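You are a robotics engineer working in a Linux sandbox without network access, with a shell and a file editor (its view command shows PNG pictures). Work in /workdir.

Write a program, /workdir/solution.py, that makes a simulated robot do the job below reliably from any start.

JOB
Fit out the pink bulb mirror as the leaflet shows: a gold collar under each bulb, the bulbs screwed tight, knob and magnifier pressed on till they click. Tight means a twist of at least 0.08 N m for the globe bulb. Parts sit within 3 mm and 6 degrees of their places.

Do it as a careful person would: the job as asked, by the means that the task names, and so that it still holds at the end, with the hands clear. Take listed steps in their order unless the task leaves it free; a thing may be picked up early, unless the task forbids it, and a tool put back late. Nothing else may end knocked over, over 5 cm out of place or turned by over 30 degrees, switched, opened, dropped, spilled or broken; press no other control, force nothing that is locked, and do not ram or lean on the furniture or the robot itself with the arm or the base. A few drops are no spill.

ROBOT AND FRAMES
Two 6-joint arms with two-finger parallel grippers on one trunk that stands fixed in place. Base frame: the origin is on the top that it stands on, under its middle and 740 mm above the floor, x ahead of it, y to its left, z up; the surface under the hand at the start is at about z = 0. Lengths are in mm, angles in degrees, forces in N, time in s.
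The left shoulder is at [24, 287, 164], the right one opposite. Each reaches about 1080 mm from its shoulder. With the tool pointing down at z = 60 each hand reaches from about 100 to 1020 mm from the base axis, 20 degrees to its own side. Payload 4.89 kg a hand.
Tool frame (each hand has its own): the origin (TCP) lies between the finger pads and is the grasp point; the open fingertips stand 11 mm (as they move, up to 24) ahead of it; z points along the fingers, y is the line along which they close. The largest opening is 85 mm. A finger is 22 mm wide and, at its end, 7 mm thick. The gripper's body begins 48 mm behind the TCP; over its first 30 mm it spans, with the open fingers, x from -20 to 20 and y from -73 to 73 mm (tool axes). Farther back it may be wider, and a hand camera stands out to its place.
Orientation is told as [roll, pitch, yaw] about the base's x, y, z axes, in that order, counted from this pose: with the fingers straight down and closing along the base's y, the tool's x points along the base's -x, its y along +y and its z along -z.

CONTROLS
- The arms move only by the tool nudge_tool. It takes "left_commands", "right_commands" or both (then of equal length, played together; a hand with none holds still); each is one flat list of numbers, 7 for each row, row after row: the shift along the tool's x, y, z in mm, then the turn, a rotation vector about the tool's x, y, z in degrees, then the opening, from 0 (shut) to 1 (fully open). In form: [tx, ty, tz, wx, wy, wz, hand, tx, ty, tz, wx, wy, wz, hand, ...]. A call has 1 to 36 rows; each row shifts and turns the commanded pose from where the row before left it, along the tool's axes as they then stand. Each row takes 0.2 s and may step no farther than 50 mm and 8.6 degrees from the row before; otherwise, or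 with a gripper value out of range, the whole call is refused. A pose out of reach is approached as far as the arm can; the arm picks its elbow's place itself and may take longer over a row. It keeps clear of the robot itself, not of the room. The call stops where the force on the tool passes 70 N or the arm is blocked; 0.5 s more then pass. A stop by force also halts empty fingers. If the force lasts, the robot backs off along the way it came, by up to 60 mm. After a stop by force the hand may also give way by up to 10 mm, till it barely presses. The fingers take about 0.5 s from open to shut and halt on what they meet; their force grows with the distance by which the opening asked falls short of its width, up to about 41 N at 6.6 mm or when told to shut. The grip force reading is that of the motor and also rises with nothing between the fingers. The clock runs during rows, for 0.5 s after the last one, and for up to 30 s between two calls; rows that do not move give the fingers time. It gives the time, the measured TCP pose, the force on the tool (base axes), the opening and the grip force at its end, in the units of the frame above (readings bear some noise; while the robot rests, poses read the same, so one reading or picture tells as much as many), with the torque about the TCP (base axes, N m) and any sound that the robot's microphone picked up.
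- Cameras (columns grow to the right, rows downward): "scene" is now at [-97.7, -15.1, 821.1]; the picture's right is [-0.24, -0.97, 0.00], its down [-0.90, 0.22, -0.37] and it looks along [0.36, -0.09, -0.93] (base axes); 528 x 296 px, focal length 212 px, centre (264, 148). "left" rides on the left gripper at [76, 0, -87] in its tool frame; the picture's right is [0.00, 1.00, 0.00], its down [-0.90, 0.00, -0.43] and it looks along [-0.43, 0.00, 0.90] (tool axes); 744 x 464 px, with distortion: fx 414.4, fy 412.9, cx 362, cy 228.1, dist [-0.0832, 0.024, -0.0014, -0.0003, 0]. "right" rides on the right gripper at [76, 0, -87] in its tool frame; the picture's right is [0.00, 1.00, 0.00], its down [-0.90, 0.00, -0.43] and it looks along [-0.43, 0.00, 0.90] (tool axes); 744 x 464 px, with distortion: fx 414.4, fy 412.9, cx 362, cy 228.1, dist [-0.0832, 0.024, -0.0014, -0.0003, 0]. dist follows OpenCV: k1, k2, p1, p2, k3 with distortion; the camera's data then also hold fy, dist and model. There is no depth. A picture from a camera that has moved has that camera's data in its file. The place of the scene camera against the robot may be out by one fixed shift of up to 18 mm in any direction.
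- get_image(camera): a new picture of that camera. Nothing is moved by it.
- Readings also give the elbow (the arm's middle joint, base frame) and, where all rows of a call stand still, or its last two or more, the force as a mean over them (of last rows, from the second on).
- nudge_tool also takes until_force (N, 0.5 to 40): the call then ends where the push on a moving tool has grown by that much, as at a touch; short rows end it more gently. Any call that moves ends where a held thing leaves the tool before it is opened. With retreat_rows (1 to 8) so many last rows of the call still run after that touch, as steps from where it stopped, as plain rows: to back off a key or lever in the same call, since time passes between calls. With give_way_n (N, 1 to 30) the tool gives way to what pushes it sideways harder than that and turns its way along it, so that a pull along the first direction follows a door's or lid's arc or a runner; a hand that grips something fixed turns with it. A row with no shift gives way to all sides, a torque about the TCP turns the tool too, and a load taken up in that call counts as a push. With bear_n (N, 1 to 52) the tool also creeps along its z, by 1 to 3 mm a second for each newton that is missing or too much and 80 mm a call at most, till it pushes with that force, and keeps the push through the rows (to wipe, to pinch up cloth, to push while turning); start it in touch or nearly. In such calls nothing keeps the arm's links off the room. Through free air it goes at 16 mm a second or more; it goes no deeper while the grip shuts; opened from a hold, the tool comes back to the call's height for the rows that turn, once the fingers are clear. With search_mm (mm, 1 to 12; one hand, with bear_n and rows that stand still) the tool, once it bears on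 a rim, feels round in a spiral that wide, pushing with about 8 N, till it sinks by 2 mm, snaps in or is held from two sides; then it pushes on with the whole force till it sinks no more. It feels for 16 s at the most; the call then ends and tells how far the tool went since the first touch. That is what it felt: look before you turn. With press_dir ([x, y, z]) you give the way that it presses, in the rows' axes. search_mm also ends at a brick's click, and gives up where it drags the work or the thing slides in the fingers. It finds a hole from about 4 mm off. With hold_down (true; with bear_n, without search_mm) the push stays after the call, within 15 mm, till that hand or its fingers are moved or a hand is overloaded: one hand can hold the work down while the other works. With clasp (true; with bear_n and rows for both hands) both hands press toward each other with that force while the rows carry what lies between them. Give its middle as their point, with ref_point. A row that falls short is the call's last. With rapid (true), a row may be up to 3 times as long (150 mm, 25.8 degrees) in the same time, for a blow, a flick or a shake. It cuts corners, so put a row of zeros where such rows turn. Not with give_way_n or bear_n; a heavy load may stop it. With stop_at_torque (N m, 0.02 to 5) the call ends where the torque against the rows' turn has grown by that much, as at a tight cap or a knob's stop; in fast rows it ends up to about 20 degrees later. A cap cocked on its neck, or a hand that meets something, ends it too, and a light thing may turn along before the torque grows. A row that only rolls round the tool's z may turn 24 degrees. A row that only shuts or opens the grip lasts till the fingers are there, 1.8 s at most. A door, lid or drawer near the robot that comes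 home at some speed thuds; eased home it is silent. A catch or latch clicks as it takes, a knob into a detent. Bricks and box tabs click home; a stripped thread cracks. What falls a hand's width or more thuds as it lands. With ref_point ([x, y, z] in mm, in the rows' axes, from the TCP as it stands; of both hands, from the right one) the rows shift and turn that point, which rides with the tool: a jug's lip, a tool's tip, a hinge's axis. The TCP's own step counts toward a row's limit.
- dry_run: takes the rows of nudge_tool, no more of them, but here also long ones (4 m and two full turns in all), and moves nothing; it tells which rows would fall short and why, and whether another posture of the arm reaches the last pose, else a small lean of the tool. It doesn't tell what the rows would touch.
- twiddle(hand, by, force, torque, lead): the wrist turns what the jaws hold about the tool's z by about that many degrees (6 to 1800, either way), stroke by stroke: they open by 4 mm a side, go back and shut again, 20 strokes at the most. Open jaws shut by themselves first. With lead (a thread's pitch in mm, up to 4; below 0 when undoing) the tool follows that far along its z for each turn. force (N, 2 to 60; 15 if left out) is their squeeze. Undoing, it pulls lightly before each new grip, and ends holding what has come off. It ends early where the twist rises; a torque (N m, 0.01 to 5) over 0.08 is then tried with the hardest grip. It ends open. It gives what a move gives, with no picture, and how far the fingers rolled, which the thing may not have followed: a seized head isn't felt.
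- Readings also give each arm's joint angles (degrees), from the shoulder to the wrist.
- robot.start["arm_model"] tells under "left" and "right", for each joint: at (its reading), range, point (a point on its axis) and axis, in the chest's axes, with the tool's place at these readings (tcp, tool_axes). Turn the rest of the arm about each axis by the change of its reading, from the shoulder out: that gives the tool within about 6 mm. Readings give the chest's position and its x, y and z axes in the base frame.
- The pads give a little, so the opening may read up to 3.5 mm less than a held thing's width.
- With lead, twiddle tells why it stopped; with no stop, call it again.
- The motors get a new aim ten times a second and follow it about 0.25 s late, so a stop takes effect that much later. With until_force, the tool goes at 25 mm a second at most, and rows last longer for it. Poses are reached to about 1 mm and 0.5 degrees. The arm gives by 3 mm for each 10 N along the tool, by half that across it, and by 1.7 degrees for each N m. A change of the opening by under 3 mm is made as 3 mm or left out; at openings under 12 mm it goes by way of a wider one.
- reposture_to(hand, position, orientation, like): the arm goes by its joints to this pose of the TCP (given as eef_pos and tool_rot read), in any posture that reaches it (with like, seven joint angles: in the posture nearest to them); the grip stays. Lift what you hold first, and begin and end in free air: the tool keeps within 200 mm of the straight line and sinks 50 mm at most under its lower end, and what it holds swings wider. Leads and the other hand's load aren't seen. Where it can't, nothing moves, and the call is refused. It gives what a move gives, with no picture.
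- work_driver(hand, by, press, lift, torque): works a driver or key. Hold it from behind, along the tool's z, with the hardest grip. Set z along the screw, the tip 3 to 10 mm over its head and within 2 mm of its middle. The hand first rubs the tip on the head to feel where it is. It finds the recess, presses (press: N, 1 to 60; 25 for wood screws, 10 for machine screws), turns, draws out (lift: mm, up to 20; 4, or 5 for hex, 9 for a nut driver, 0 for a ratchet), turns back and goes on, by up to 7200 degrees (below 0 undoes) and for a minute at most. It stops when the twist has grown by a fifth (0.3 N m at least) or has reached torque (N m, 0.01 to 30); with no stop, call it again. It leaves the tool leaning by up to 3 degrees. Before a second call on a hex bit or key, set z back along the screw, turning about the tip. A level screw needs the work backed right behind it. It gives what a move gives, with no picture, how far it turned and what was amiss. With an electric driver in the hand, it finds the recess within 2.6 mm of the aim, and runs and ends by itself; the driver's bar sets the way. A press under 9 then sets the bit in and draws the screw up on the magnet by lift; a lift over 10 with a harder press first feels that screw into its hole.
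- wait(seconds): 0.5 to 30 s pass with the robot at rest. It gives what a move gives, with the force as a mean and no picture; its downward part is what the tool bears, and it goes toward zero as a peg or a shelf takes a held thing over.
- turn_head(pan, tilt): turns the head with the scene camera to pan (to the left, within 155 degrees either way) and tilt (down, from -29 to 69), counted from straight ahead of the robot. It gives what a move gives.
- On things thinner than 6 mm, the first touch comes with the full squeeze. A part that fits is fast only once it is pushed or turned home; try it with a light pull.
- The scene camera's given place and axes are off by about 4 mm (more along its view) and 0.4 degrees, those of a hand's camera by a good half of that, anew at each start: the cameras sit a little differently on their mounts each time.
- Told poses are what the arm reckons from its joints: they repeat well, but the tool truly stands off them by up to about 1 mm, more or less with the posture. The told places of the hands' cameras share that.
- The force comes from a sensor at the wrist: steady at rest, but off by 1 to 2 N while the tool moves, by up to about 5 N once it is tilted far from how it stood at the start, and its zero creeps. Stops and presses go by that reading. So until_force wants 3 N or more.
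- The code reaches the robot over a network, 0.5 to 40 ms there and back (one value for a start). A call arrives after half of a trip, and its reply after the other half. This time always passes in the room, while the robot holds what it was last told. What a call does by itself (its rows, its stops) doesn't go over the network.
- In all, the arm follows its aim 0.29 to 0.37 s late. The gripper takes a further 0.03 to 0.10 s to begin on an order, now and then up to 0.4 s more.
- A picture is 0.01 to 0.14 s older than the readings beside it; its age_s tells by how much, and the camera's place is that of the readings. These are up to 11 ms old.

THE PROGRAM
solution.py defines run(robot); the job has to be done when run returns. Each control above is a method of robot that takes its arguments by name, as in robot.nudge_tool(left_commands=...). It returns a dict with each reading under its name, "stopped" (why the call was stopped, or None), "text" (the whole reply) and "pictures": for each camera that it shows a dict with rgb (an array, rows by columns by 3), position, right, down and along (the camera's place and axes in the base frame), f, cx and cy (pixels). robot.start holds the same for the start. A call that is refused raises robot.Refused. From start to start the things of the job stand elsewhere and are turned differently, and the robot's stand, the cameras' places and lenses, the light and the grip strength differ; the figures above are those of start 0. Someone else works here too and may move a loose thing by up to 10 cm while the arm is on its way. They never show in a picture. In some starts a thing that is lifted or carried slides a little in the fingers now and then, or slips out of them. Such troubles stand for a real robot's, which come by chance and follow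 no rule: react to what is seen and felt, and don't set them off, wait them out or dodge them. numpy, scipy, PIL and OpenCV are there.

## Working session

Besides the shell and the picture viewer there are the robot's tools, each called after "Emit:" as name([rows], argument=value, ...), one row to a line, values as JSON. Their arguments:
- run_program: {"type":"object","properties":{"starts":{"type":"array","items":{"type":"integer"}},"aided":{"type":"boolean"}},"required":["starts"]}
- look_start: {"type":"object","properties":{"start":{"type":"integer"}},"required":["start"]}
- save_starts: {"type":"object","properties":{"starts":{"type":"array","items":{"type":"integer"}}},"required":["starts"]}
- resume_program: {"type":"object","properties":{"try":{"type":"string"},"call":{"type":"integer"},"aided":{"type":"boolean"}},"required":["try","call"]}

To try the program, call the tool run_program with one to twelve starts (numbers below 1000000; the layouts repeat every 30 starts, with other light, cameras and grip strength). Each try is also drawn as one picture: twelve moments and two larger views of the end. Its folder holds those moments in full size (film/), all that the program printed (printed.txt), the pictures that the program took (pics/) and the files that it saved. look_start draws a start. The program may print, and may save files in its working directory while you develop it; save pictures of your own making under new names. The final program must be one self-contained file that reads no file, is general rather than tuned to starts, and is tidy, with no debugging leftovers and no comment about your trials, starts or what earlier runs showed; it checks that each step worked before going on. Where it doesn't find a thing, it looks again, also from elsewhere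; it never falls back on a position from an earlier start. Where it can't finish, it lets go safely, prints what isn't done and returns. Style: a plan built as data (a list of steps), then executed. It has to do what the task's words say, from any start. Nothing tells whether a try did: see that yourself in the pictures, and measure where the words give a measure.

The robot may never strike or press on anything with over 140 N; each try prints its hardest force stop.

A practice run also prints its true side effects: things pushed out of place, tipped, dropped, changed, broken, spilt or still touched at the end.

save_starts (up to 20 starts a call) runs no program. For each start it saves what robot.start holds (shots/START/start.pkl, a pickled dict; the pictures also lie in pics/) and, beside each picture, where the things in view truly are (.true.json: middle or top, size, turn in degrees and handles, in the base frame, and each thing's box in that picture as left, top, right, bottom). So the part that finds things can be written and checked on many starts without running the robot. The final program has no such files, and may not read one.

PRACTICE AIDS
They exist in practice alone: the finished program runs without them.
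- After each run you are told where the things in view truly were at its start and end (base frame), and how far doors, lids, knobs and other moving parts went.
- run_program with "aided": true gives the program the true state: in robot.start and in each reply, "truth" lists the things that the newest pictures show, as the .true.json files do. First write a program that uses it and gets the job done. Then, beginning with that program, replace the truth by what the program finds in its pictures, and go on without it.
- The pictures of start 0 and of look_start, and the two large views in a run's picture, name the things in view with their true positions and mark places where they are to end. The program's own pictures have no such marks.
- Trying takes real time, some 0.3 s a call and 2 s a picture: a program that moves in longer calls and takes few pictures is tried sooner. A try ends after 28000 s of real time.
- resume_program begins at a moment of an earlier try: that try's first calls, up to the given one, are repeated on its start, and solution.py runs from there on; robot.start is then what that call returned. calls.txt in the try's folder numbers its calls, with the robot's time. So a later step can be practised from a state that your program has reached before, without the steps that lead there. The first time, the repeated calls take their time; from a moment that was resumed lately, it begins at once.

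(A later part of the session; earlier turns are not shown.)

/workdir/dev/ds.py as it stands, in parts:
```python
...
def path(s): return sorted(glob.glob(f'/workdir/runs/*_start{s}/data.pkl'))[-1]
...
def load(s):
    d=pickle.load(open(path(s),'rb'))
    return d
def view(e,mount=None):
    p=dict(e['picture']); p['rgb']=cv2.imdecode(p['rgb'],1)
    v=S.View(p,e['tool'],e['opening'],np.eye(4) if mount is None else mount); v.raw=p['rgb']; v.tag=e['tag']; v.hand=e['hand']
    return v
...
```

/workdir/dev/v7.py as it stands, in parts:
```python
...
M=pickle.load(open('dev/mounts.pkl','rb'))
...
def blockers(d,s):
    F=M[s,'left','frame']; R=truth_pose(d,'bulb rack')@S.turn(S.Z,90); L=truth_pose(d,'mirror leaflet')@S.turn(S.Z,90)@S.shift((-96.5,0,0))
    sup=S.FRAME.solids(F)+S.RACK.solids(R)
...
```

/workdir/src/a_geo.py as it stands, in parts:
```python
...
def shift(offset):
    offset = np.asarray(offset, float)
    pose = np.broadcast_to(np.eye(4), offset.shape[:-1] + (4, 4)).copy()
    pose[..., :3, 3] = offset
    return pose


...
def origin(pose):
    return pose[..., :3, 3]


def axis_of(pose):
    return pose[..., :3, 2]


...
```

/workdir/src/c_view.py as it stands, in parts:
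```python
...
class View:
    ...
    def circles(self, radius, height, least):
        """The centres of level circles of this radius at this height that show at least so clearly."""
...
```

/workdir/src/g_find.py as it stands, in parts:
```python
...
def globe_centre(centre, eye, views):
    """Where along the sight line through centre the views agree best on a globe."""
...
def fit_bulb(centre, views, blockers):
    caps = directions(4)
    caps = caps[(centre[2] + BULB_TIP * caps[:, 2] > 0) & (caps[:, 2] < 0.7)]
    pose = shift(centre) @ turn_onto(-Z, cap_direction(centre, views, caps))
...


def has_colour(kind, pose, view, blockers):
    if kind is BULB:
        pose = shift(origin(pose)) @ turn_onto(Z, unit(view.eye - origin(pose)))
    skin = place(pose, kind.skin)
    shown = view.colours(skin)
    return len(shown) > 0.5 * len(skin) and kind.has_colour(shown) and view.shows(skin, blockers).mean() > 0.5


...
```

```bash
cd /workdir && cat src/g_find.py src/h_rig.py dev/t_data.py
```

```text
# ------------------------------------------------------------------------------------------------
# Finding loose parts
# ------------------------------------------------------------------------------------------------

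LEAST_VOTE, LEAST_SUPPORT = 0.36, 0.42


def directions(step):
    """Unit vectors spread evenly over the sphere, about so many degrees apart."""
    index = np.arange(int(41253 / step ** 2)) + 0.5
    up, around = 1 - 2 * index / len(index), index * np.pi * (3 - np.sqrt(5))
    return np.c_[np.sqrt(1 - up ** 2) * np.cos(around), np.sqrt(1 - up ** 2) * np.sin(around), up]


def globe_centre(centre, eye, views):
    """Where along the sight line through centre the views agree best on a globe."""
    centres = eye + (centre - eye) * ((np.arange(GLOBE, 100, 2.0) - eye[2]) / (centre[2] - eye[2]))[:, None]
    scores = -0.02 * np.abs(centres[:, 2] - GLOBE)
    for view in views:
        facing = turn_onto(Z, unit(view.eye - centre))
        ring, tangents = carried(facing, hoop(GLOBE, 0, 4))
        points = (centres[:, None] + ring).reshape(-1, 3)
        offsets, clearness = view.nearest_edges(*view.normals(points, np.tile(tangents, (len(centres), 1))), 3)
        scores += ((clearness * np.exp(-0.3 * offsets ** 2) - 0.3) * view.shows(points)).reshape(len(centres), -1).sum(1)
    return centres[scores.argmax()]


def cap_direction(centre, views, caps):
    """Of the directions, the one along which a neck and a cap stand out of the globe."""
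    stations, radii = np.array([(24, 12), (28, 10.4), (32, 9.6), (36, 7), (40, 7), (44, 7), (48, 7), (51, 7)]).T
    spine = centre + stations[:, None] * caps[:, None]
    scores = -0.2 * caps[:, 2]
    for view in views:
        sight = unit(spine - view.eye)
        aside = unit(np.cross(caps[:, None], sight))
        contrasts = [length(np.subtract(*(sample(view.rgb, view.project(spine + side * (radii + off)[:, None] * aside))
                                          for off in (-3, 3)))) for side in (1, -1)]
        contrast = np.minimum(*contrasts)
        shown = view.shows(spine) & (length(np.cross(centre - spine, sight)) > GLOBE + 1)
        scores += ((contrast / (contrast + 30) - 0.45) * shown).sum(1)
    return caps[scores.argmax()]


def fit_bulb(centre, views, blockers):
    caps = directions(4)
    caps = caps[(centre[2] + BULB_TIP * caps[:, 2] > 0) & (caps[:, 2] < 0.7)]
    pose = shift(centre) @ turn_onto(-Z, cap_direction(centre, views, caps))
    return fit(BULB.shape, pose, views, (6, 6, 6, 8, 8, 8), blockers=blockers)


def has_colour(kind, pose, view, blockers):
    if kind is BULB:
        pose = shift(origin(pose)) @ turn_onto(Z, unit(view.eye - origin(pose)))
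    skin = place(pose, kind.skin)
    shown = view.colours(skin)
    return len(shown) > 0.5 * len(skin) and kind.has_colour(shown) and view.shows(skin, blockers).mean() > 0.5


def is_borne(kind, pose, supports):
    """Whether the table, or else one of the supports, is near enough to hold a part up there."""
    lowest, reach = (GLOBE + 4, GLOBE + 18) if kind is BULB else (3, 3)
    return origin(pose)[2] < lowest or any(distance(origin(pose)) < reach for distance in supports)


def find_parts(views, supports, blockers, kinds=KINDS, around=None):
    """The parts that the views show, best first; with around (a point and a distance), only those there."""
    found = []
    for kind, view in product(kinds, views):
        for base in (GLOBE, 45, 65) if kind is BULB else (0, FRAME_TOP):
            for centre in view.circles(kind.rim[0], base + kind.rim[1], LEAST_VOTE):
                pose = shift(centre - kind.rim[1] * Z)
                elsewhere = around is not None and length((centre - around[0])[:2]) > around[1]
                known = any(part.kind is kind and length(np.cross(part.middle - view.eye, unit(centre - view.eye))) < 6
                            for part in found)
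                if elsewhere or known or not is_borne(kind, pose, supports) or not has_colour(kind, pose, view, blockers):
                    continue
                seeing = [other for other in views if other.covers(centre, 20)]
                if kind is BULB:
                    result = fit_bulb(globe_centre(centre, view.eye, seeing), seeing, blockers)
                else:
                    result = fit(kind.shape, pose, seeing, (4, 4, 0.3, 0, 0, 0), blockers=blockers)
                if result.support > LEAST_SUPPORT and is_borne(kind, result.pose, supports):
                    found.append(Part(kind, result.pose, result.support))
    kept = []
    for part in sorted(found, key=lambda part: -part.support):
        if all(length((part.middle - other.middle)[:2]) > 28 for other in kept):
            kept.append(part)
    return kept
# ------------------------------------------------------------------------------------------------
# Moving an arm
# ------------------------------------------------------------------------------------------------

ROW_STEP, ROW_TURN, ROWS_A_CALL = 45, 8, 34
TRAVEL_FLOOR = 70
TRAVEL_MARGIN = 12
SELF_MARGIN = 34
JOINT_EFFORT = np.array([1.5, 1.5, 1.5, 1, 1, 0.7])
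NOTHING = np.zeros((0, 4))


class Trouble(Exception):
    """A step did not go as planned; the message tells what was seen or felt."""


class Unreachable(Trouble):
    """The arm has no way to where it is needed."""


class Arm:
    """One arm with its gripper and camera."""

    def __init__(self, robot, hand):
        self.robot, self.hand = robot, hand
        self.readings = robot.start
        self.asked = FULL_OPENING
        self.load = NOTHING
        self.mount = np.eye(4)

    def read(self, name):
        return self.readings[f"{self.hand}_{name}"]

    @property
    def tool(self):
        roll, pitch, yaw = self.read("tool_rot")
        return shift(self.read("eef_pos")) @ turn(Z, yaw) @ turn(Y, pitch) @ turn(X, roll) @ DOWN

    @property
    def joints(self):
        return np.delete(self.read("joint angles"), 2)

    @property
    def opening(self):
        return float(np.clip(self.read("opening"), 0, FULL_OPENING))

    def look(self):
        picture = self.robot.get_image(camera=self.hand)["pictures"][self.hand]
        return View(picture, self.tool, self.opening, self.mount)

    def commands(self, way, rest=0):
        """The rows that lead through these poses and then stand still for so many more."""
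        poses = np.concatenate([[self.tool], way, np.repeat(way[-1:], rest, 0)])
        steps = inverse(poses[:-1]) @ poses[1:]
        rows = np.c_[origin(steps), turn_vector(steps), np.full(len(steps), self.asked / FULL_OPENING)]
        return {f"{self.hand}_commands": rows.round(4).ravel().tolist()}

    def send(self, way, rest=0, **options):
        """One call; gives why it was stopped, if it was."""
        self.readings = self.robot.nudge_tool(**self.commands(way, rest), **options)
        return self.readings["stopped"]

    def grip(self, opening):
        self.asked = float(opening)
        self.send(self.tool[None], rest=1)

    def follow(self, way):
        """Go through free air, and make sure of having arrived."""
        for first in range(0, len(way), ROWS_A_CALL):
            leg = way[first:first + ROWS_A_CALL]
            stopped = self.send(leg, rest=1)
            miss = length(origin(self.tool) - origin(leg[-1]))
            if stopped or miss > 12 or length(turn_vector(inverse(self.tool) @ leg[-1])) > 3:
                raise Trouble(f"the {self.hand} hand ended {miss:.0f} mm off its way ({stopped or 'no stop'})")

    def move(self, goal):
        self.follow(straight(self.tool, goal, ROW_STEP))

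    def settle(self, goal):
        """Go straight to a pose and trim what is left."""
        self.move(goal)
        for _ in range(2):
            if length(origin(goal) - origin(self.tool)) > 0.7:
                self.move(goal)

    def feel(self, goal, force):
        """Go straight and slowly toward a pose; gives why that ended early, if it did."""
        return self.send(straight(self.tool, goal, ROW_STEP), rest=1, until_force=force)

    def room(self, tools, obstacles, opening=None, load=None):
        """The hand's gap to the obstacles at each pose; minus infinity where the arm can't take it."""
        joints = joints_for(self.hand, tools)
        gaps = np.full(len(tools), -np.inf)
        able = np.flatnonzero(~np.isnan(joints[:, 0]))
        if len(able):
            able = able[(self_clearance(joints[able]) > SELF_MARGIN)
                        & (clearance(link_spheres(self.hand, joints[able])[:, len(LINKS[0]):], obstacles) > LINK_MARGIN)]
        if len(able):
            spheres = np.r_[gripper(self.opening if opening is None else opening), self.load if load is None else load]
            gaps[able] = clearance(moved(tools[able], spheres), obstacles)
        return gaps

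    def effort(self, tools):
        """How far the joints have to go to each pose."""
        way = length((joints_for(self.hand, tools) - self.joints) * JOINT_EFFORT)
        return np.nan_to_num(way, nan=np.inf)

    def raised(self, pose, floor):
        """The pose, lifted so that nothing of the hand or its load is below the floor."""
        lowest = clearance(moved(pose, np.r_[gripper(self.opening), self.load]), [table])
        return shift(max(0, floor - lowest) * Z) @ pose

    def swing(self, start, goal):
        """Poses along the joints' straight way from start (left out) to goal."""
        count = 1
        while True:
            tools = tool_at(self.hand, np.linspace(start, goal, count + 1))
            steps = inverse(tools[:-1]) @ tools[1:]
            excess = max(length(origin(steps)).max() / ROW_STEP, length(turn_vector(steps)).max() / ROW_TURN,
                         np.abs(goal - start).max() / count / 12)
            if excess <= 1:
                return tools[1:]
            count = max(count + 1, int(count * excess))

    def route(self, goal, obstacles):
        """A clear way to the goal, or None: straight up, across by the joints, and straight down."""
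        lifts = [(floor, via) for via in ([], [READY]) for floor in TRAVEL_FLOOR + np.array([0, 55, 130, 230])]
        for floor, via in lifts:
            over_start, over_goal = self.raised(self.tool, floor), self.raised(goal, floor)
            up, down = straight(self.tool, over_start, ROW_STEP), straight(over_goal, goal, ROW_STEP)
            first, last = joints_for(self.hand, np.array([over_start, over_goal]))
            if np.isnan([first, last]).any():
                continue
            stations = [first, *via, last]
            across = np.concatenate([self.swing(*pair) for pair in zip(stations, stations[1:])])
            ground = box(np.eye(4), (-2000, -2000, -100), (2000, 2000, TRAVEL_FLOOR - 2 * TRAVEL_MARGIN))
            if (self.room(across, obstacles + [ground]).min() > TRAVEL_MARGIN
                    and self.room(np.r_[up, down], obstacles).min() > 0):
                way = np.r_[up, across, down]
                distinct = np.abs(np.diff(np.r_[[self.tool], way], axis=0)).max((1, 2)) > 1e-3
                distinct[-1] = True
                return way[distinct]
        return None

    def allowed(self, way):
        """Whether the robot itself would go this way to its end."""
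        stations = way[np.unique(np.linspace(0, len(way) - 1, ROWS_A_CALL).round().astype(int))]
        return f"{self.hand} hand would fall short" not in self.robot.dry_run(**self.commands(stations))

    def travel(self, goals, obstacles, costs=0, onward=None):
        """Go to the cheapest goal that has a clear way, and from which its onward pose is in reach."""
        costs = self.effort(goals) + costs + np.where(self.room(goals, obstacles) > 0, 0, np.inf)
        for index in np.argsort(costs)[:20]:
            way = self.route(goals[index], obstacles) if np.isfinite(costs[index]) else None
            if way is not None and self.allowed(way if onward is None else np.r_[way, [onward[index]]]):
                self.follow(way)
                return index
        raise Unreachable(f"the {self.hand} hand finds no clear way")

    def look_at(self, spot, distance, obstacles, yaw=None):
        """Take a picture of a spot, as nearly from above (and as nearly at that yaw) as can be."""
        yaws, slants = grid(np.arange(-180, 180, 15), (0, 13, 26, 40))
        tools = shift(spot) @ upright(yaws, CAMERA_LEAN - slants) @ shift(-CAMERA - distance * CAMERA_SIGHT)
        costs = 4 * slants + (0 if yaw is None else 10 * np.abs(wrapped(yaws - yaw)))
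        self.travel(tools, obstacles, costs)
        return self.look()
def run(robot):
    import pickle, time
    t0=time.time()
    data=[]; truth={}
    get=robot.get_image
    tag=['']
    arms={h:Arm(robot,h) for h in('left','right')}
    def look(self):
        r=robot.get_image(camera=self.hand); p=dict(r['pictures'][self.hand])
        v=View(p,self.tool,self.opening,self.mount)
        p['rgb']=cv2.imencode('.png',p['rgb'])[1]
        data.append(dict(tag=tag[0],hand=self.hand,tool=self.tool,opening=self.opening,picture=p,truth=r['truth'],joints=self.joints))
        note(r['truth'])
        return v
    def note(ts):
        for t in ts:
            truth[(t['name'],round(t['centre'][0]/8),round(t['centre'][1]/8))]=t
    Arm.look=look
    note(robot.start['truth'])
    one=lambda n:[t for t in truth.values() if t['name']==n][0]
    for a in arms.values():
        a.move(shift((0,0,400-origin(a.tool)[2]))@a.tool); a.follow(a.swing(a.joints,STOWED if a.hand=="left" else READY))
    lf=one('mirror leaflet'); L=shift([*lf['centre'][:2],0])@turn(Z,lf['yaw']+90)@shift((-96.5,0,0))
    def leaflet(L): return box(L@turn(Y,28.6),(0,-212,0),(150,212,303))
    def world(h,known=True):
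        return fixed_obstacles(h)+[box(L,(200,-2000,-100),(900,2000,2000)),box(np.eye(4),(450,460,0),(700,900,270)),
              leaflet(L) if known else box(np.eye(4),(440,-400,0),(760,400,270))]
    def use(h):
        o=arms[OTHER[h]]; a=arms[h]
        if np.abs(o.joints-STOWED).max()>5:
            o.travel(tool_at(o.hand,READY)[None],world(o.hand))
            o.follow(o.swing(o.joints,STOWED))
        if np.abs(a.joints-STOWED).max()<5:
            a.follow(a.swing(a.joints,READY))
        return a
    done=set()
    def inspect(a):
        for k,t in list(truth.items()):
            if t['name'] not in('bulb collar','globe bulb','dimmer knob','round magnifier') or any(k[0]==d[0] and abs(k[1]-d[1])+abs(k[2]-d[2])<3 for d in done): continue
            c=np.array(t['centre']); s=1 if a.hand=='left' else -1
            if np.hypot(c[0]-60,c[1]-s*420)<290 or (a.hand=='right' and c[1]>0 and np.hypot(c[0]-60,c[1]-420)>=290): continue
            yaws=np.arange(-180,180,15.)
            try:
                tag[0]='part:'+t['name']+':%d:%d'%tuple(c[:2])
                i=a.travel(shift(c+(0,0,140))@upright(yaws),world(a.hand)); a.look()
                a.travel(shift(c+(0,0,90))@upright(yaws),world(a.hand),10*np.abs(np.abs(wrapped(yaws-yaws[i]))-75)); a.look()
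                done.add(k)
            except Unreachable as e: print(tag[0],e)
    try:
        for h in('right','left'):
            a=use(h); s=1 if h=='left' else -1
            for i,spot in enumerate([(300,0,0),(440,s*320,0),(260,-s*300,0),(90,-s*200,0)]):
                tag[0]='survey%d'%i
                a.look_at(np.array(spot,float),450,world(h,False))
            f=np.array(one('mirror frame')['centre'])
            for yaw in(-150,-60,30,120):
                tag[0]='frame'
                a.look_at(f,330,world(h),yaw)
            inspect(a)
            print(h,a.readings['clock'],time.time()-t0)
    finally:
        pickle.dump(dict(data=data,truth=list(truth.values())),open('data.pkl','wb'))
```

```bash
cd /workdir && cat dev/v9.py dev/ds.py dev/v1.py; ls dev runs view
```

```text
from ds import *
o=pickle.load(open('/tmp/a.pkl','rb'))+pickle.load(open('/tmp/b.pkl','rb'))
print(len(o)); o=o[:48]
tile([x[2] for x in o],8,'view/a.png',1,[f'{x[0]} {x[1].split(":",1)[1]}' for x in o])
import pickle,glob,cv2,numpy as np,sys
sys.path.insert(0,'/workdir')
np.set_printoptions(precision=2,suppress=True,linewidth=200)
def lib():
    import types
    m=types.ModuleType('sol'); sys.modules['sol']=m
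    for f in sorted(glob.glob('/workdir/src/*.py')): exec(compile(open(f).read(),f,'exec'),m.__dict__)
    return m
S=lib()
def path(s): return sorted(glob.glob(f'/workdir/runs/*_start{s}/data.pkl'))[-1]
STARTS=[0,3,5,10,11,12,13,18,21,22,23,27,28,29]
def load(s):
    d=pickle.load(open(path(s),'rb'))
    return d
def view(e,mount=None):
    p=dict(e['picture']); p['rgb']=cv2.imdecode(p['rgb'],1)
    v=S.View(p,e['tool'],e['opening'],np.eye(4) if mount is None else mount); v.raw=p['rgb']; v.tag=e['tag']; v.hand=e['hand']
    return v
def tile(ims,cols,out,sc=1,labels=None):
    ims=[np.ascontiguousarray(np.clip(i,0,255).astype(np.uint8)) for i in ims]
    ims=[cv2.cvtColor(i,cv2.COLOR_GRAY2RGB) if i.ndim==2 else i for i in ims]
    if sc!=1: ims=[cv2.resize(i,None,fx=sc,fy=sc,interpolation=cv2.INTER_CUBIC if sc>1 else cv2.INTER_AREA) for i in ims]
    if labels:
        for i,l in zip(ims,labels): cv2.putText(i,str(l),(3,13),0,0.45,(0,255,255),1)
    H=max(i.shape[0] for i in ims);W=max(i.shape[1] for i in ims)
    ims=[cv2.copyMakeBorder(i,0,H-i.shape[0],0,W-i.shape[1],0) for i in ims]
    while len(ims)%cols: ims.append(ims[0]*0)
    cv2.imwrite(out,np.vstack([np.hstack(ims[i:i+cols]) for i in range(0,len(ims),cols)])[:,:,::-1])
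from ds import *
import time
def truth_pose(d,name):
    t=[t for t in d['truth'] if t['name']==name][0]
    return S.shift([*t['centre'][:2],0])@S.turn(S.Z,t['yaw'])
def draw(v,shape,pose,im=None,sc=1,col=(0,255,0),blockers=()):
    if im is None:
        im=v.raw.copy(); im[v.clear==0]=im[v.clear==0]//2+np.uint8([0,0,100]); im=cv2.resize(im,None,fx=sc,fy=sc,interpolation=cv2.INTER_CUBIC)
    p,_=shape.seen(pose,v,blockers)
    if len(p):
        for q in v.project(S.place(pose,p)): cv2.circle(im,(int((q[0]+.5)*sc),int((q[1]+.5)*sc)),1 if sc>1 else 0,col,-1)
    return im
if __name__=='__main__':
  mounts={}
  for s in STARTS:
    d=load(s); F=truth_pose(d,'mirror frame')
    for h in('right','left'):
        vs=[view(e) for e in d['data'] if e['hand']==h and e['tag'] in('frame','survey0')]
        t=time.time()
        f=S.fit(S.FRAME,F,vs,(5,5,0,0,0,3),(10,8,6,4,3,2,1.5,1.5),mount_slack=(5,5,5,.5,.5,.5))
        m=S.inverse(vs[0].told)@vs[0].camera; mounts[s,h]=m
        print(s,h,S.origin(f.pose)[:2]-S.origin(F)[:2],'%.2f'%S.turn_vector(S.inverse(F)@f.pose)[2],'sup %.2f'%f.support,S.origin(m),S.turn_vector(m),'%.1fs'%(time.time()-t))
        mounts[s,h,'frame']=f.pose
        if s==0 and h=='left': tile([draw(v,S.FRAME,f.pose,sc=2) for v in vs[1:3]],1,'view/a.png')
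  pickle.dump(mounts,open('dev/mounts.pkl','wb'))
dev:
base.py
cam6.npy
ds.py
e1.py
e2.py
e3.py
e4.py
e5.py
m1.py
m2.py
m3.py
m4.py
m5.py
meas.py
montage.py
mounts.pkl
plan.py
t_data.py
t_dry.py
tile.py
v1.py
v2.py
v3.py
v4.py
v5.py
v6.py
v7.py
v8.py
v9.py

runs:
002_start1
004_start0
005_start0
006_start0
007_start0
008_start0
009_start0
010_start0
011_start0
011_start11
011_start13
011_start5
012_start10
012_start12
012_start13
012_start18
012_start21
012_start22
012_start23
012_start27
012_start28
012_start29
012_start3
012_start5

view:
a.png
all.txt
b.png
c.png
m0.png
m1.png
m2.png
m3.png
m4.png
plan.png
```

View /workdir/view/a.png

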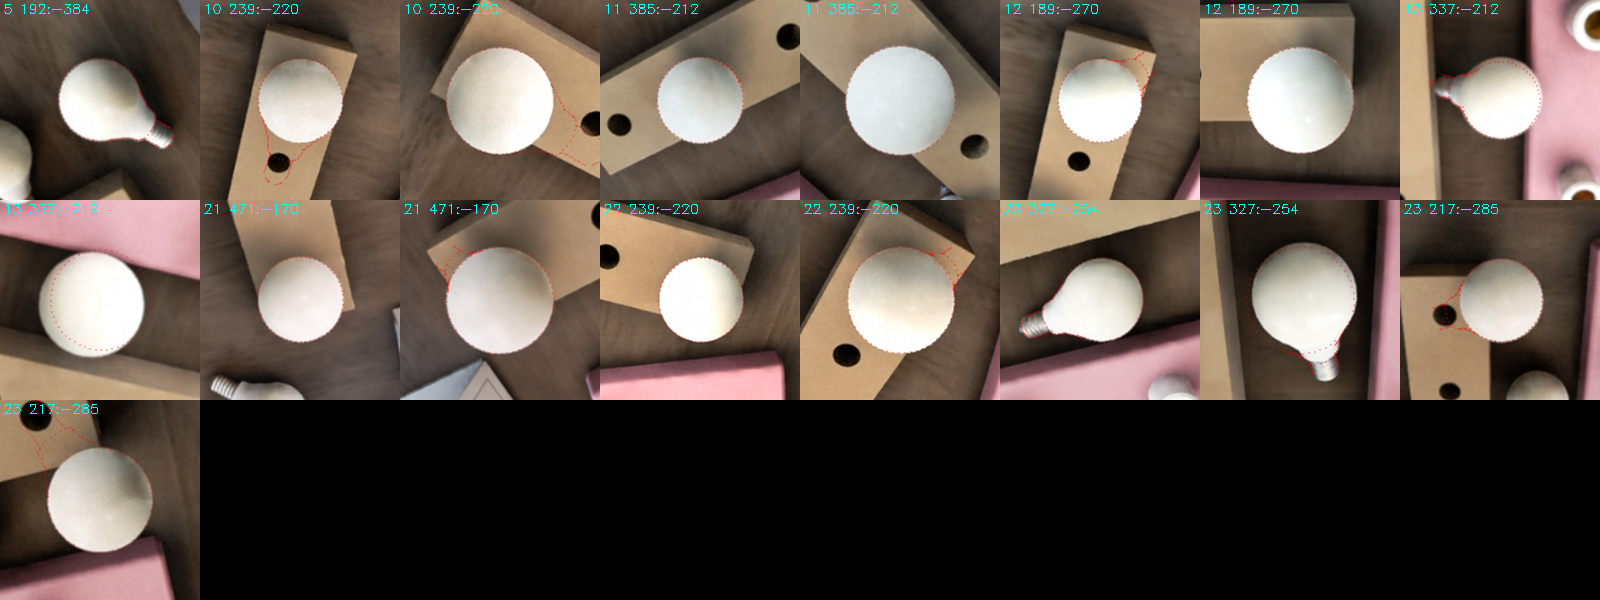

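```bash
cd /workdir && cat dev/v8.py; python3 - <<'E'
import sys; sys.path.insert(0,'dev')
from ds import *
for s,tag in((13,'part:globe bulb:337:-212'),(23,'part:globe bulb:327:-254')):
    d=load(s)
    c=np.array([float(x) for x in tag.split(':')[2:]])
    for e in d['data']:
        ts=[t for t in e['truth'] if t['name']=='globe bulb' and np.hypot(*(np.array(t['centre'][:2])-c))<30]
        print(s,e['tag']==tag,[{k:v for k,v in t.items() if k not in('box','name','size')} for t in ts])
E
```

```text
from v7 import *
out=[]
for s in [int(a) for a in sys.argv[2:]]:
    d=load(s); B=blockers(d,s); txt=''; t0=time.time()
    for tag in dict.fromkeys(e['tag'] for e in d['data'] if e['tag'].startswith('part')):
        vs=[view(e,M[s,e['hand']]) for e in d['data'] if e['tag']==tag]
        _,name,x,y=tag.split(':'); k=NAME[name]
        t=min((t for t in d['truth'] if t['name']==name),key=lambda t:np.hypot(t['centre'][0]-int(x),t['centre'][1]-int(y)))
        ps=S.find_parts(vs,*B,kinds=(k,),around=(np.array(t['centre']),40))
        if not ps: txt+=' MISS:'+tag; out.append((s,tag,None,vs[-1].raw[100:340,240:480])); continue
        p=ps[0]; 
        if k is not S.BULB:
            f=S.fit(k.shape,p.pose,vs,(4,4,4,5,5,5),(2,1.5),blockers=B[1]); p=S.Part(k,f.pose,f.support)
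        e=centre(p)-t['centre']; tilt=S.angle_between(S.axis_of(p.pose),S.Z)-t['tilt']
        txt+=' %s%.2f/%.1f/z%.1f/t%.0f'%(k.name[0],p.support,S.length(e[:2]),e[2],tilt)
        if S.length(e)>3 or abs(tilt)>3.5 or p.support<.6:
            for v in vs:
                c=v.project(p.middle).astype(int); im=draw(v,k.shape,p.pose,v.raw.copy(),col=(255,0,0)); out.append((s,tag[5:],p,cv2.getRectSubPix(im,(200,200),tuple(map(float,c)))))
    print(s,'%.0fs'%(time.time()-t0),txt,flush=True)
pickle.dump([(o[0],o[1],o[3]) for o in out],open(sys.argv[1],'wb'))
13 False [{'centre': [337.0, -212.0, 30.0], 'yaw': 46.0, 'tilt': 45, 'foot_top_z': [-20.0, 80.0]}]
13 False [{'centre': [337.0, -212.0, 30.0], 'yaw': 46.0, 'tilt': 45, 'foot_top_z': [-20.0, 80.0]}]
13 False [{'centre': [337.0, -212.0, 30.0], 'yaw': 46.0, 'tilt': 45, 'foot_top_z': [-20.0, 80.0]}]
13 False [{'centre': [337.0, -212.0, 30.0], 'yaw': 46.0, 'tilt': 45, 'foot_top_z': [-20.0, 80.0]}]
13 False [{'centre': [337.0, -212.0, 30.0], 'yaw': 46.0, 'tilt': 45, 'foot_top_z': [-20.0, 80.0]}]
13 False [{'centre': [337.0, -212.0, 30.0], 'yaw': 46.0, 'tilt': 45, 'foot_top_z': [-20.0, 80.0]}]
13 False [{'centre': [337.0, -212.0, 30.0], 'yaw': 46.0, 'tilt': 45, 'foot_top_z': [-20.0, 80.0]}]
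13 False [{'centre': [337.0, -212.0, 30.0], 'yaw': 46.0, 'tilt': 45, 'foot_top_z': [-20.0, 80.0]}]
13 False [{'centre': [337.0, -212.0, 30.0], 'yaw': 46.0, 'tilt': 45, 'foot_top_z': [-20.0, 80.0]}]
13 False [{'centre': [337.0, -212.0, 30.0], 'yaw': 46.0, 'tilt': 45, 'foot_top_z': [-20.0, 80.0]}]
13 True [{'centre': [337.0, -212.0, 30.0], 'yaw': 46.0, 'tilt': 45, 'foot_top_z': [-20.0, 80.0]}]
13 True [{'centre': [337.0, -212.0, 30.0], 'yaw': 46.0, 'tilt': 45, 'foot_top_z': [-20.0, 80.0]}]
13 False [{'centre': [337.0, -212.0, 30.0], 'yaw': 46.0, 'tilt': 45, 'foot_top_z': [-20.0, 80.0]}]
13 False [{'centre': [337.0, -212.0, 30.0], 'yaw': 46.0, 'tilt': 45, 'foot_top_z': [-20.0, 80.0]}]
13 False [{'centre': [337.0, -212.0, 30.0], 'yaw': 46.0, 'tilt': 45, 'foot_top_z': [-20.0, 80.0]}]
13 False [{'centre': [337.0, -212.0, 30.0], 'yaw': 46.0, 'tilt': 45, 'foot_top_z': [-20.0, 80.0]}]
13 False [{'centre': [337.0, -212.0, 30.0], 'yaw': 46.0, 'tilt': 45, 'foot_top_z': [-20.0, 80.0]}]
13 False [{'centre': [337.0, -212.0, 30.0], 'yaw': 46.0, 'tilt': 45, 'foot_top_z': [-20.0, 80.0]}]
13 False [{'centre': [337.0, -212.0, 30.0], 'yaw': 46.0, 'tilt': 45, 'foot_top_z': [-20.0, 80.0]}]
13 False [{'centre': [337.0, -212.0, 30.0], 'yaw': 46.0, 'tilt': 45, 'foot_top_z': [-20.0, 80.0]}]
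13 False [{'centre': [337.0, -212.0, 30.0], 'yaw': 46.0, 'tilt': 45, 'foot_top_z': [-20.0, 80.0]}]
13 False [{'centre': [337.0, -212.0, 30.0], 'yaw': 46.0, 'tilt': 45, 'foot_top_z': [-20.0, 80.0]}]
13 False [{'centre': [337.0, -212.0, 30.0], 'yaw': 46.0, 'tilt': 45, 'foot_top_z': [-20.0, 80.0]}]
13 False [{'centre': [337.0, -212.0, 30.0], 'yaw': 46.0, 'tilt': 45, 'foot_top_z': [-20.0, 80.0]}]
13 False [{'centre': [337.0, -212.0, 30.0], 'yaw': 46.0, 'tilt': 45, 'foot_top_z': [-20.0, 80.0]}]
13 False [{'centre': [337.0, -212.0, 30.0], 'yaw': 46.0, 'tilt': 45, 'foot_top_z': [-20.0, 80.0]}]
13 False [{'centre': [337.0, -212.0, 30.0], 'yaw': 46.0, 'tilt': 45, 'foot_top_z': [-20.0, 80.0]}]
13 False [{'centre': [337.0, -212.0, 30.0], 'yaw': 46.0, 'tilt': 45, 'foot_top_z': [-20.0, 80.0]}]
13 False [{'centre': [337.0, -212.0, 30.0], 'yaw': 46.0, 'tilt': 45, 'foot_top_z': [-20.0, 80.0]}]
13 False [{'centre': [337.0, -212.0, 30.0], 'yaw': 46.0, 'tilt': 45, 'foot_top_z': [-20.0, 80.0]}]
13 False [{'centre': [337.0, -212.0, 30.0], 'yaw': 46.0, 'tilt': 45, 'foot_top_z': [-20.0, 80.0]}]
13 False [{'centre': [337.0, -212.0, 30.0], 'yaw': 46.0, 'tilt': 45, 'foot_top_z': [-20.0, 80.0]}]
13 False [{'centre': [337.0, -212.0, 30.0], 'yaw': 46.0, 'tilt': 45, 'foot_top_z': [-20.0, 80.0]}]
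13 False [{'centre': [337.0, -212.0, 30.0], 'yaw': 46.0, 'tilt': 45, 'foot_top_z': [-20.0, 80.0]}]
13 False [{'centre': [337.0, -212.0, 30.0], 'yaw': 46.0, 'tilt': 45, 'foot_top_z': [-20.0, 80.0]}]
13 False [{'centre': [337.0, -212.0, 30.0], 'yaw': 46.0, 'tilt': 45, 'foot_top_z': [-20.0, 80.0]}]
13 False [{'centre': [337.0, -212.0, 30.0], 'yaw': 46.0, 'tilt': 45, 'foot_top_z': [-20.0, 80.0]}]
13 False [{'centre': [337.0, -212.0, 30.0], 'yaw': 46.0, 'tilt': 45, 'foot_top_z': [-20.0, 80.0]}]
13 False [{'centre': [337.0, -212.0, 30.0], 'yaw': 46.0, 'tilt': 45, 'foot_top_z': [-20.0, 80.0]}]
13 False [{'centre': [337.0, -212.0, 30.0], 'yaw': 46.0, 'tilt': 45, 'foot_top_z': [-20.0, 80.0]}]
23 False [{'centre': [327.0, -254.0, 17.0], 'yaw': -21.0, 'tilt': 72, 'foot_top_z': [-20.0, 54.0]}]
23 False [{'centre': [327.0, -254.0, 17.0], 'yaw': -21.0, 'tilt': 72, 'foot_top_z': [-20.0, 54.0]}]
23 False [{'centre': [327.0, -254.0, 17.0], 'yaw': -21.0, 'tilt': 72, 'foot_top_z': [-20.0, 54.0]}]
23 False [{'centre': [327.0, -254.0, 17.0], 'yaw': -21.0, 'tilt': 72, 'foot_top_z': [-20.0, 54.0]}]
23 False [{'centre': [327.0, -254.0, 17.0], 'yaw': -21.0, 'tilt': 72, 'foot_top_z': [-20.0, 54.0]}]
23 False [{'centre': [327.0, -254.0, 17.0], 'yaw': -21.0, 'tilt': 72, 'foot_top_z': [-20.0, 54.0]}]
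23 False [{'centre': [327.0, -254.0, 17.0], 'yaw': -21.0, 'tilt': 72, 'foot_top_z': [-20.0, 54.0]}]
23 False [{'centre': [327.0, -254.0, 17.0], 'yaw': -21.0, 'tilt': 72, 'foot_top_z': [-20.0, 54.0]}]
23 False [{'centre': [327.0, -254.0, 17.0], 'yaw': -21.0, 'tilt': 72, 'foot_top_z': [-20.0, 54.0]}]
23 False [{'centre': [327.0, -254.0, 17.0], 'yaw': -21.0, 'tilt': 72, 'foot_top_z': [-20.0, 54.0]}]
23 False [{'centre': [327.0, -254.0, 17.0], 'yaw': -21.0, 'tilt': 72, 'foot_top_z': [-20.0, 54.0]}]
23 False [{'centre': [327.0, -254.0, 17.0], 'yaw': -21.0, 'tilt': 72, 'foot_top_z': [-20.0, 54.0]}]
23 True [{'centre': [327.0, -254.0, 17.0], 'yaw': -21.0, 'tilt': 72, 'foot_top_z': [-20.0, 54.0]}]
23 True [{'centre': [327.0, -254.0, 17.0], 'yaw': -21.0, 'tilt': 72, 'foot_top_z': [-20.0, 54.0]}]
23 False [{'centre': [327.0, -254.0, 17.0], 'yaw': -21.0, 'tilt': 72, 'foot_top_z': [-20.0, 54.0]}]
23 False [{'centre': [327.0, -254.0, 17.0], 'yaw': -21.0, 'tilt': 72, 'foot_top_z': [-20.0, 54.0]}]
23 False [{'centre': [327.0, -254.0, 17.0], 'yaw': -21.0, 'tilt': 72, 'foot_top_z': [-20.0, 54.0]}]
23 False [{'centre': [327.0, -254.0, 17.0], 'yaw': -21.0, 'tilt': 72, 'foot_top_z': [-20.0, 54.0]}]
23 False [{'centre': [327.0, -254.0, 17.0], 'yaw': -21.0, 'tilt': 72, 'foot_top_z': [-20.0, 54.0]}]
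23 False [{'centre': [327.0, -254.0, 17.0], 'yaw': -21.0, 'tilt': 72, 'foot_top_z': [-20.0, 54.0]}]
23 False [{'centre': [327.0, -254.0, 17.0], 'yaw': -21.0, 'tilt': 72, 'foot_top_z': [-20.0, 54.0]}]
23 False [{'centre': [327.0, -254.0, 17.0], 'yaw': -21.0, 'tilt': 72, 'foot_top_z': [-20.0, 54.0]}]
23 False [{'centre': [327.0, -254.0, 17.0], 'yaw': -21.0, 'tilt': 72, 'foot_top_z': [-20.0, 54.0]}]
23 False [{'centre': [327.0, -254.0, 17.0], 'yaw': -21.0, 'tilt': 72, 'foot_top_z': [-20.0, 54.0]}]
23 False [{'centre': [327.0, -254.0, 17.0], 'yaw': -21.0, 'tilt': 72, 'foot_top_z': [-20.0, 54.0]}]
23 False [{'centre': [327.0, -254.0, 17.0], 'yaw': -21.0, 'tilt': 72, 'foot_top_z': [-20.0, 54.0]}]
23 False [{'centre': [327.0, -254.0, 17.0], 'yaw': -21.0, 'tilt': 72, 'foot_top_z': [-20.0, 54.0]}]
23 False [{'centre': [327.0, -254.0, 17.0], 'yaw': -21.0, 'tilt': 72, 'foot_top_z': [-20.0, 54.0]}]
23 False [{'centre': [327.0, -254.0, 17.0], 'yaw': -21.0, 'tilt': 72, 'foot_top_z': [-20.0, 54.0]}]
23 False [{'centre': [327.0, -254.0, 17.0], 'yaw': -21.0, 'tilt': 72, 'foot_top_z': [-20.0, 54.0]}]
23 False [{'centre': [327.0, -254.0, 17.0], 'yaw': -21.0, 'tilt': 72, 'foot_top_z': [-20.0, 54.0]}]
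23 False [{'centre': [327.0, -254.0, 17.0], 'yaw': -21.0, 'tilt': 72, 'foot_top_z': [-20.0, 54.0]}]
23 False [{'centre': [327.0, -254.0, 17.0], 'yaw': -21.0, 'tilt': 72, 'foot_top_z': [-20.0, 54.0]}]
23 False [{'centre': [327.0, -254.0, 17.0], 'yaw': -21.0, 'tilt': 72, 'foot_top_z': [-20.0, 54.0]}]
23 False [{'centre': [327.0, -254.0, 17.0], 'yaw': -21.0, 'tilt': 72, 'foot_top_z': [-20.0, 54.0]}]
23 False [{'centre': [327.0, -254.0, 17.0], 'yaw': -21.0, 'tilt': 72, 'foot_top_z': [-20.0, 54.0]}]
23 False [{'centre': [327.0, -254.0, 17.0], 'yaw': -21.0, 'tilt': 72, 'foot_top_z': [-20.0, 54.0]}]
23 False [{'centre': [327.0, -254.0, 17.0], 'yaw': -21.0, 'tilt': 72, 'foot_top_z': [-20.0, 54.0]}]
23 False [{'centre': [327.0, -254.0, 17.0], 'yaw': -21.0, 'tilt': 72, 'foot_top_z': [-20.0, 54.0]}]
23 False [{'centre': [327.0, -254.0, 17.0], 'yaw': -21.0, 'tilt': 72, 'foot_top_z': [-20.0, 54.0]}]
```

```bash
cd /workdir && cat dev/v7.py | head -40; cat > /tmp/t.py <<'E'
import sys; sys.path.insert(0,'dev'); sys.argv=['x']
from v7 import *
for s,tag in((13,'part:globe bulb:337:-212'),(23,'part:globe bulb:327:-254')):
    d=load(s); B=blockers(d,s)
    vs=[view(e,M[s,e['hand']]) for e in d['data'] if e['tag']==tag]
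    c0=np.array([float(x) for x in tag.split(':')[2:]])
    for v in vs:
        for base in (22.5,45,65):
            for c in v.circles(22.5,base,S.LEAST_VOTE):
                if np.hypot(*(c[:2]-c0))<40:
                    g=S.globe_centre(c,v.eye,vs); f=S.fit_bulb(g,vs,B[1])
                    print(s,base,c,g,S.origin(f.pose),S.axis_of(f.pose),'%.2f'%f.support,S.has_colour(S.BULB,S.shift(c),v,B[1]))
E
OMP_NUM_THREADS=1 python3 /tmp/t.py
```

```text
from v1 import *
M=pickle.load(open('dev/mounts.pkl','rb'))
NAME={'bulb collar':S.COLLAR,'dimmer knob':S.KNOB,'round magnifier':S.MAGNIFIER,'globe bulb':S.BULB}
def blockers(d,s):
    F=M[s,'left','frame']; R=truth_pose(d,'bulb rack')@S.turn(S.Z,90); L=truth_pose(d,'mirror leaflet')@S.turn(S.Z,90)@S.shift((-96.5,0,0))
    sup=S.FRAME.solids(F)+S.RACK.solids(R)
    return sup,sup+S.LEAFLET.solids(L)+S.fixed_obstacles('left')[1:]+S.fixed_obstacles('right')[1:3]
def centre(p): return S.place(p.pose,(0,0,-16.5) if p.kind is S.BULB else (0,0,7 if p.kind is not S.KNOB else 9.7))
if __name__=='__main__':
  for s in [int(a) for a in sys.argv[1:]] or STARTS:
    d=load(s); vs=[view(e,M[s,e['hand']]) for e in d['data'] if e['tag'].startswith('survey')]
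    t=time.time(); ps=S.find_parts(vs,*blockers(d,s)); t=time.time()-t
    tr=[t_ for t_ in d['truth'] if t_['name'] in NAME]; txt='';used=set()
    for t_ in tr:
        c=[p for p in ps if p.kind is NAME[t_['name']] and S.length(centre(p)-t_['centre'])<25]
        if c: used.add(c[0]); e=S.length(centre(c[0])-t_['centre']); txt+=' %s%.2f'%(c[0].kind.name[0],c[0].support)+('(e%.0f)'%e if e>3 else '')
        else: txt+=' MISS:%s%s'%(t_['name'],t_['centre'])
    for p in ps:
        if p not in used: txt+=' FP:%s%s%.2f'%(p.kind.name,p.middle.round(),p.support)
    print(s,'%.0fs'%t,txt,flush=True)
13 22.5 [ 345.79 -199.33   22.5 ] [ 338.93 -200.23   40.5 ] [ 337.45 -200.59   39.52] [-0.03  0.75  0.66] 0.37 True
13 45 [ 335.03 -201.56   45.  ] [ 339.66 -200.99   32.5 ] [ 338.98 -201.08   33.64] [-0.02  0.77  0.64] 0.45 True
13 65 [ 326.62 -204.45   65.  ] [ 337.03 -203.45   36.5 ] [ 334.57 -201.21   42.21] [-0.1   0.72  0.68] 0.89 True
13 22.5 [ 341.13 -209.58   22.5 ] [ 338.81 -202.49   40.5 ] [ 337.33 -201.66   39.37] [0.   0.82 0.57] 0.23 True
13 45 [ 335.06 -201.77   45.  ] [ 335.33 -202.77   42.5 ] [ 334.55 -201.21   42.28] [-0.1   0.72  0.69] 0.91 True
13 65 [ 337.5  -192.83   65.  ] [ 340.41 -200.91   44.5 ] [ 339.35 -199.96   46.15] [0.11 0.78 0.61] 0.22 False
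23 22.5 [ 313.85 -255.44   22.5 ] [ 313.52 -259.35   34.5 ] [ 313.46 -258.65   27.04] [-0.9  -0.23  0.38] 0.53 True
23 45 [ 314.32 -263.85   45.  ] [ 315.06 -256.65   22.5 ] [ 312.9  -257.05   22.27] [-0.93 -0.2   0.31] 0.88 True
23 65 [ 316.58 -265.39   65.  ] [ 317.1  -261.74   54.5 ] [ 316.46 -262.44   55.32] [-0.82 -0.18  0.54] 0.23 False
23 22.5 [ 314.65 -257.03   22.5 ] [ 313.88 -256.98   24.5 ] [ 312.89 -257.06   22.28] [-0.93 -0.2   0.31] 0.88 True
23 45 [ 308.07 -252.27   45.  ] [ 311.46 -252.26   36.5 ] [ 311.82 -252.36   34.25] [-0.84 -0.07  0.54] 0.25 False
23 65 [ 309.03 -255.87   65.  ] [ 318.67 -256.43   44.5 ] [ 318.45 -256.51   43.79] [-0.75 -0.14  0.64] 0.25 False
23 65 [ 299.19 -261.24   65.  ] [ 302.52 -261.83   56.5 ] [ 302.25 -261.9    57.58] [-0.83 -0.07  0.56] 0.15 False
23 65 [ 297.4 -250.5   65. ] [ 311.19 -249.94   28.5 ] [ 311.27 -251.03   30.92] [-0.93 -0.02  0.37] 0.26 False
```

```bash
cd /workdir && python3 - <<'E'
import json,glob,numpy as np,collections
names=collections.Counter(); sizes={}
KIT={'bulb collar':22,'dimmer knob':14,'round magnifier':26,'globe bulb':38}
for s in range(30):
    ts={}
    for f in glob.glob(f'shots/{s}/**/*.true.json',recursive=True):
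        d=json.load(open(f)); d=d if isinstance(d,list) else d.get('things',d)
        for t in d:
            c=t.get('centre') or t.get('top'); ts[(t['name'],round(c[0]),round(c[1]))]=t
    out=[]
    for (n,x,y),t in ts.items():
        names[n]+=1; sizes[n]=t.get('size')
    for (n,x,y),t in ts.items():
        if n in KIT:
            for (m,u,v),o in ts.items():
                if m not in KIT and m not in('mirror frame','bulb rack','mirror leaflet') and o.get('size'):
                    g=np.hypot(x-u,y-v)-KIT[n]-max(o['size'][:2])/2
                    if g<35: out.append('%s-%s %.0f'%(n[:8],m,g))
    if out: print(s,out)
for n in names: print(n,names[n],sizes[n])
E
```

```text
12 ['bulb col-nylon roller 21']
16 ['bulb col-nylon roller 30']
23 ['bulb col-grommet cover 22']
24 ['bulb col-grommet cover 22']
mirror frame 30 [300.0, 270.0, 52.0]
bulb collar 144 [44.0, 44.0, 14.0]
globe bulb 141 [45.0, 45.0, 78.0]
dimmer knob 27 [28.0, 28.0, 19.0]
round magnifier 30 [52.0, 52.0, 14.0]
mirror leaflet 30 [420.0, 193.0, 265.0]
bulb rack 29 [56.0, 284.0, 30.0]
grommet cover 21 [41.0, 41.0, 14.0]
cable grommet 2 [50.0, 50.0, 19.0]
hardware leaflet 2 [420.0, 193.0, 265.0]
nylon roller 3 [22.0, 22.0, 8.0]
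pin block 1 [32.0, 160.0, 20.0]
```

```bash
cd /workdir && cat dev/v4.py; cat runs/010_start0/printed.txt | cut -c1-400 | head -40; sed -n 1,60p dev/e5.py
```

```text
from v1 import *
M=pickle.load(open('dev/mounts.pkl','rb'))
def err(f,T,m=360): return '(%5.1f %5.1f %5.1f) s%.2f n%3d'%(*(S.origin(f.pose)-S.origin(T))[:2],(S.turn_vector(S.inverse(T)@f.pose)[2]+m/2)%m-m/2,f.support,f.points)
for s in STARTS:
    d=load(s); F=truth_pose(d,'mirror frame'); R=truth_pose(d,'bulb rack')@S.turn(S.Z,90); L=truth_pose(d,'mirror leaflet')@S.turn(S.Z,90)@S.shift((-96.5,0,0))
    v0=[view(e) for e in d['data'] if e['tag']=='survey0'][:1]
    t=time.time(); f=S.hunt(S.FRAME,S.shift((300,0,0)),v0,(135,180,180)); t1=time.time()
    vs=[view(e,M[s,e['hand']]) for e in d['data'] if e['tag'] in('survey0','survey1','survey2')]
    t2=time.time(); r=S.hunt(S.RACK,S.shift((330,-250,0)),vs[:2]+vs[5:],(135,180,90)); t3=time.time()
    vl=vs[:2]+vs[3:5]
    l=S.hunt(S.LEAFLET,S.shift((510,0,0)),vl,(90,225,14.4)); t4=time.time()
    print(s,'F',err(f,F),'R',err(r,R,180),'L',err(l,L),'%.1f %.1f %.1f'%(t1-t,t3-t2,t4-t3))
    if s==21: tile([draw(v,S.RACK,r.pose,draw(v,S.LEAFLET,l.pose,sc=1.3),sc=1.3) for v in vl],2,'view/a.png')
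[-160.1  -10.1   90.2   80.2   89.9    0. ]
25.20403480529785
def run(robot):
    d=Dev(robot); h='right'; d.r=robot.wait(seconds=.5)
    S=np.array([338,-144.6,0]); R=rpy(0,0,0)
    d.go(h,S+[0,0,95],R,step=20)
    def tr(n,c=None): d.pic(c or h); print('   TRUTH',[(t['centre'],t['yaw'],t['tilt']) for t in d.ri['truth'] if t['name'] in n and t['centre'][2]>20])
    for tq in(.12,.16,.2,.3,.45,.7):
        d.r=robot.twiddle(hand=h,by=90,force=15,torque=tq,lead=2.8); d.show(h,f'TW{tq}'); tr(('globe bulb','mirror frame'))
    d.go(h,S+[0,0,250],R)
    print('positioning')
    for v in[(0,0,0),(.5,0,0),(.5,0,0),(.5,0,0),(-.5,0,0),(-.5,0,0),(-.5,0,0),(0,.5,0),(0,.5,0),(0,-.5,0),(0,-.5,0),(0,0,10),(0,0,-10),(30,0,0),(-30,0,0),(0,30,0),(0,-30,0),(0,0,0)]:
        d.send(h,[[*v,0,0,0,d.op[h]]],quiet=True); print(v,d.r[h+'_eef_pos'],d.r[h+'_tool_rot'])
    d.go(h,[330,-100,300],rpy(0,0,0),quiet=True)
    d.go(h,[300,0,250],rpy(0,0,170),quiet=True); d.pic(h,'pole0')
    d.go(h,[260,0,300],rpy(0,-55,170),quiet=True); d.pic(h,'pole1')
    d.go(h,[300,-150,300],rpy(0,0,90),quiet=True)
    d.go(h,[200,-200,250],rpy(0,-40,130),quiet=True); d.pic(h,'pole2')
    d.go(h,[450,-380,330],rpy(0,0,90),quiet=True); d.go(h,[560,-400,150],rpy(0,-50,90),quiet=True); d.pic(h,'leafside')
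    d.go(h,[450,-380,330],rpy(0,0,90),quiet=True)
    d.go('left',[330,100,250],rpy(0,0,-90),quiet=True); d.grip('left',.6)
    d.go(h,[330,-110,300],rpy(0,-70,90),quiet=True); d.pic(h,'grip0')
    d.go('left',[330,100,250],rpy(0,0,0),quiet=True); d.pic(h,'grip1')
    for i,(p,t) in enumerate([(70,30),(-70,30),(150,40),(-150,40)]):
        robot.turn_head(pan=p,tilt=t); d.pic('scene',f'room{i}')
```

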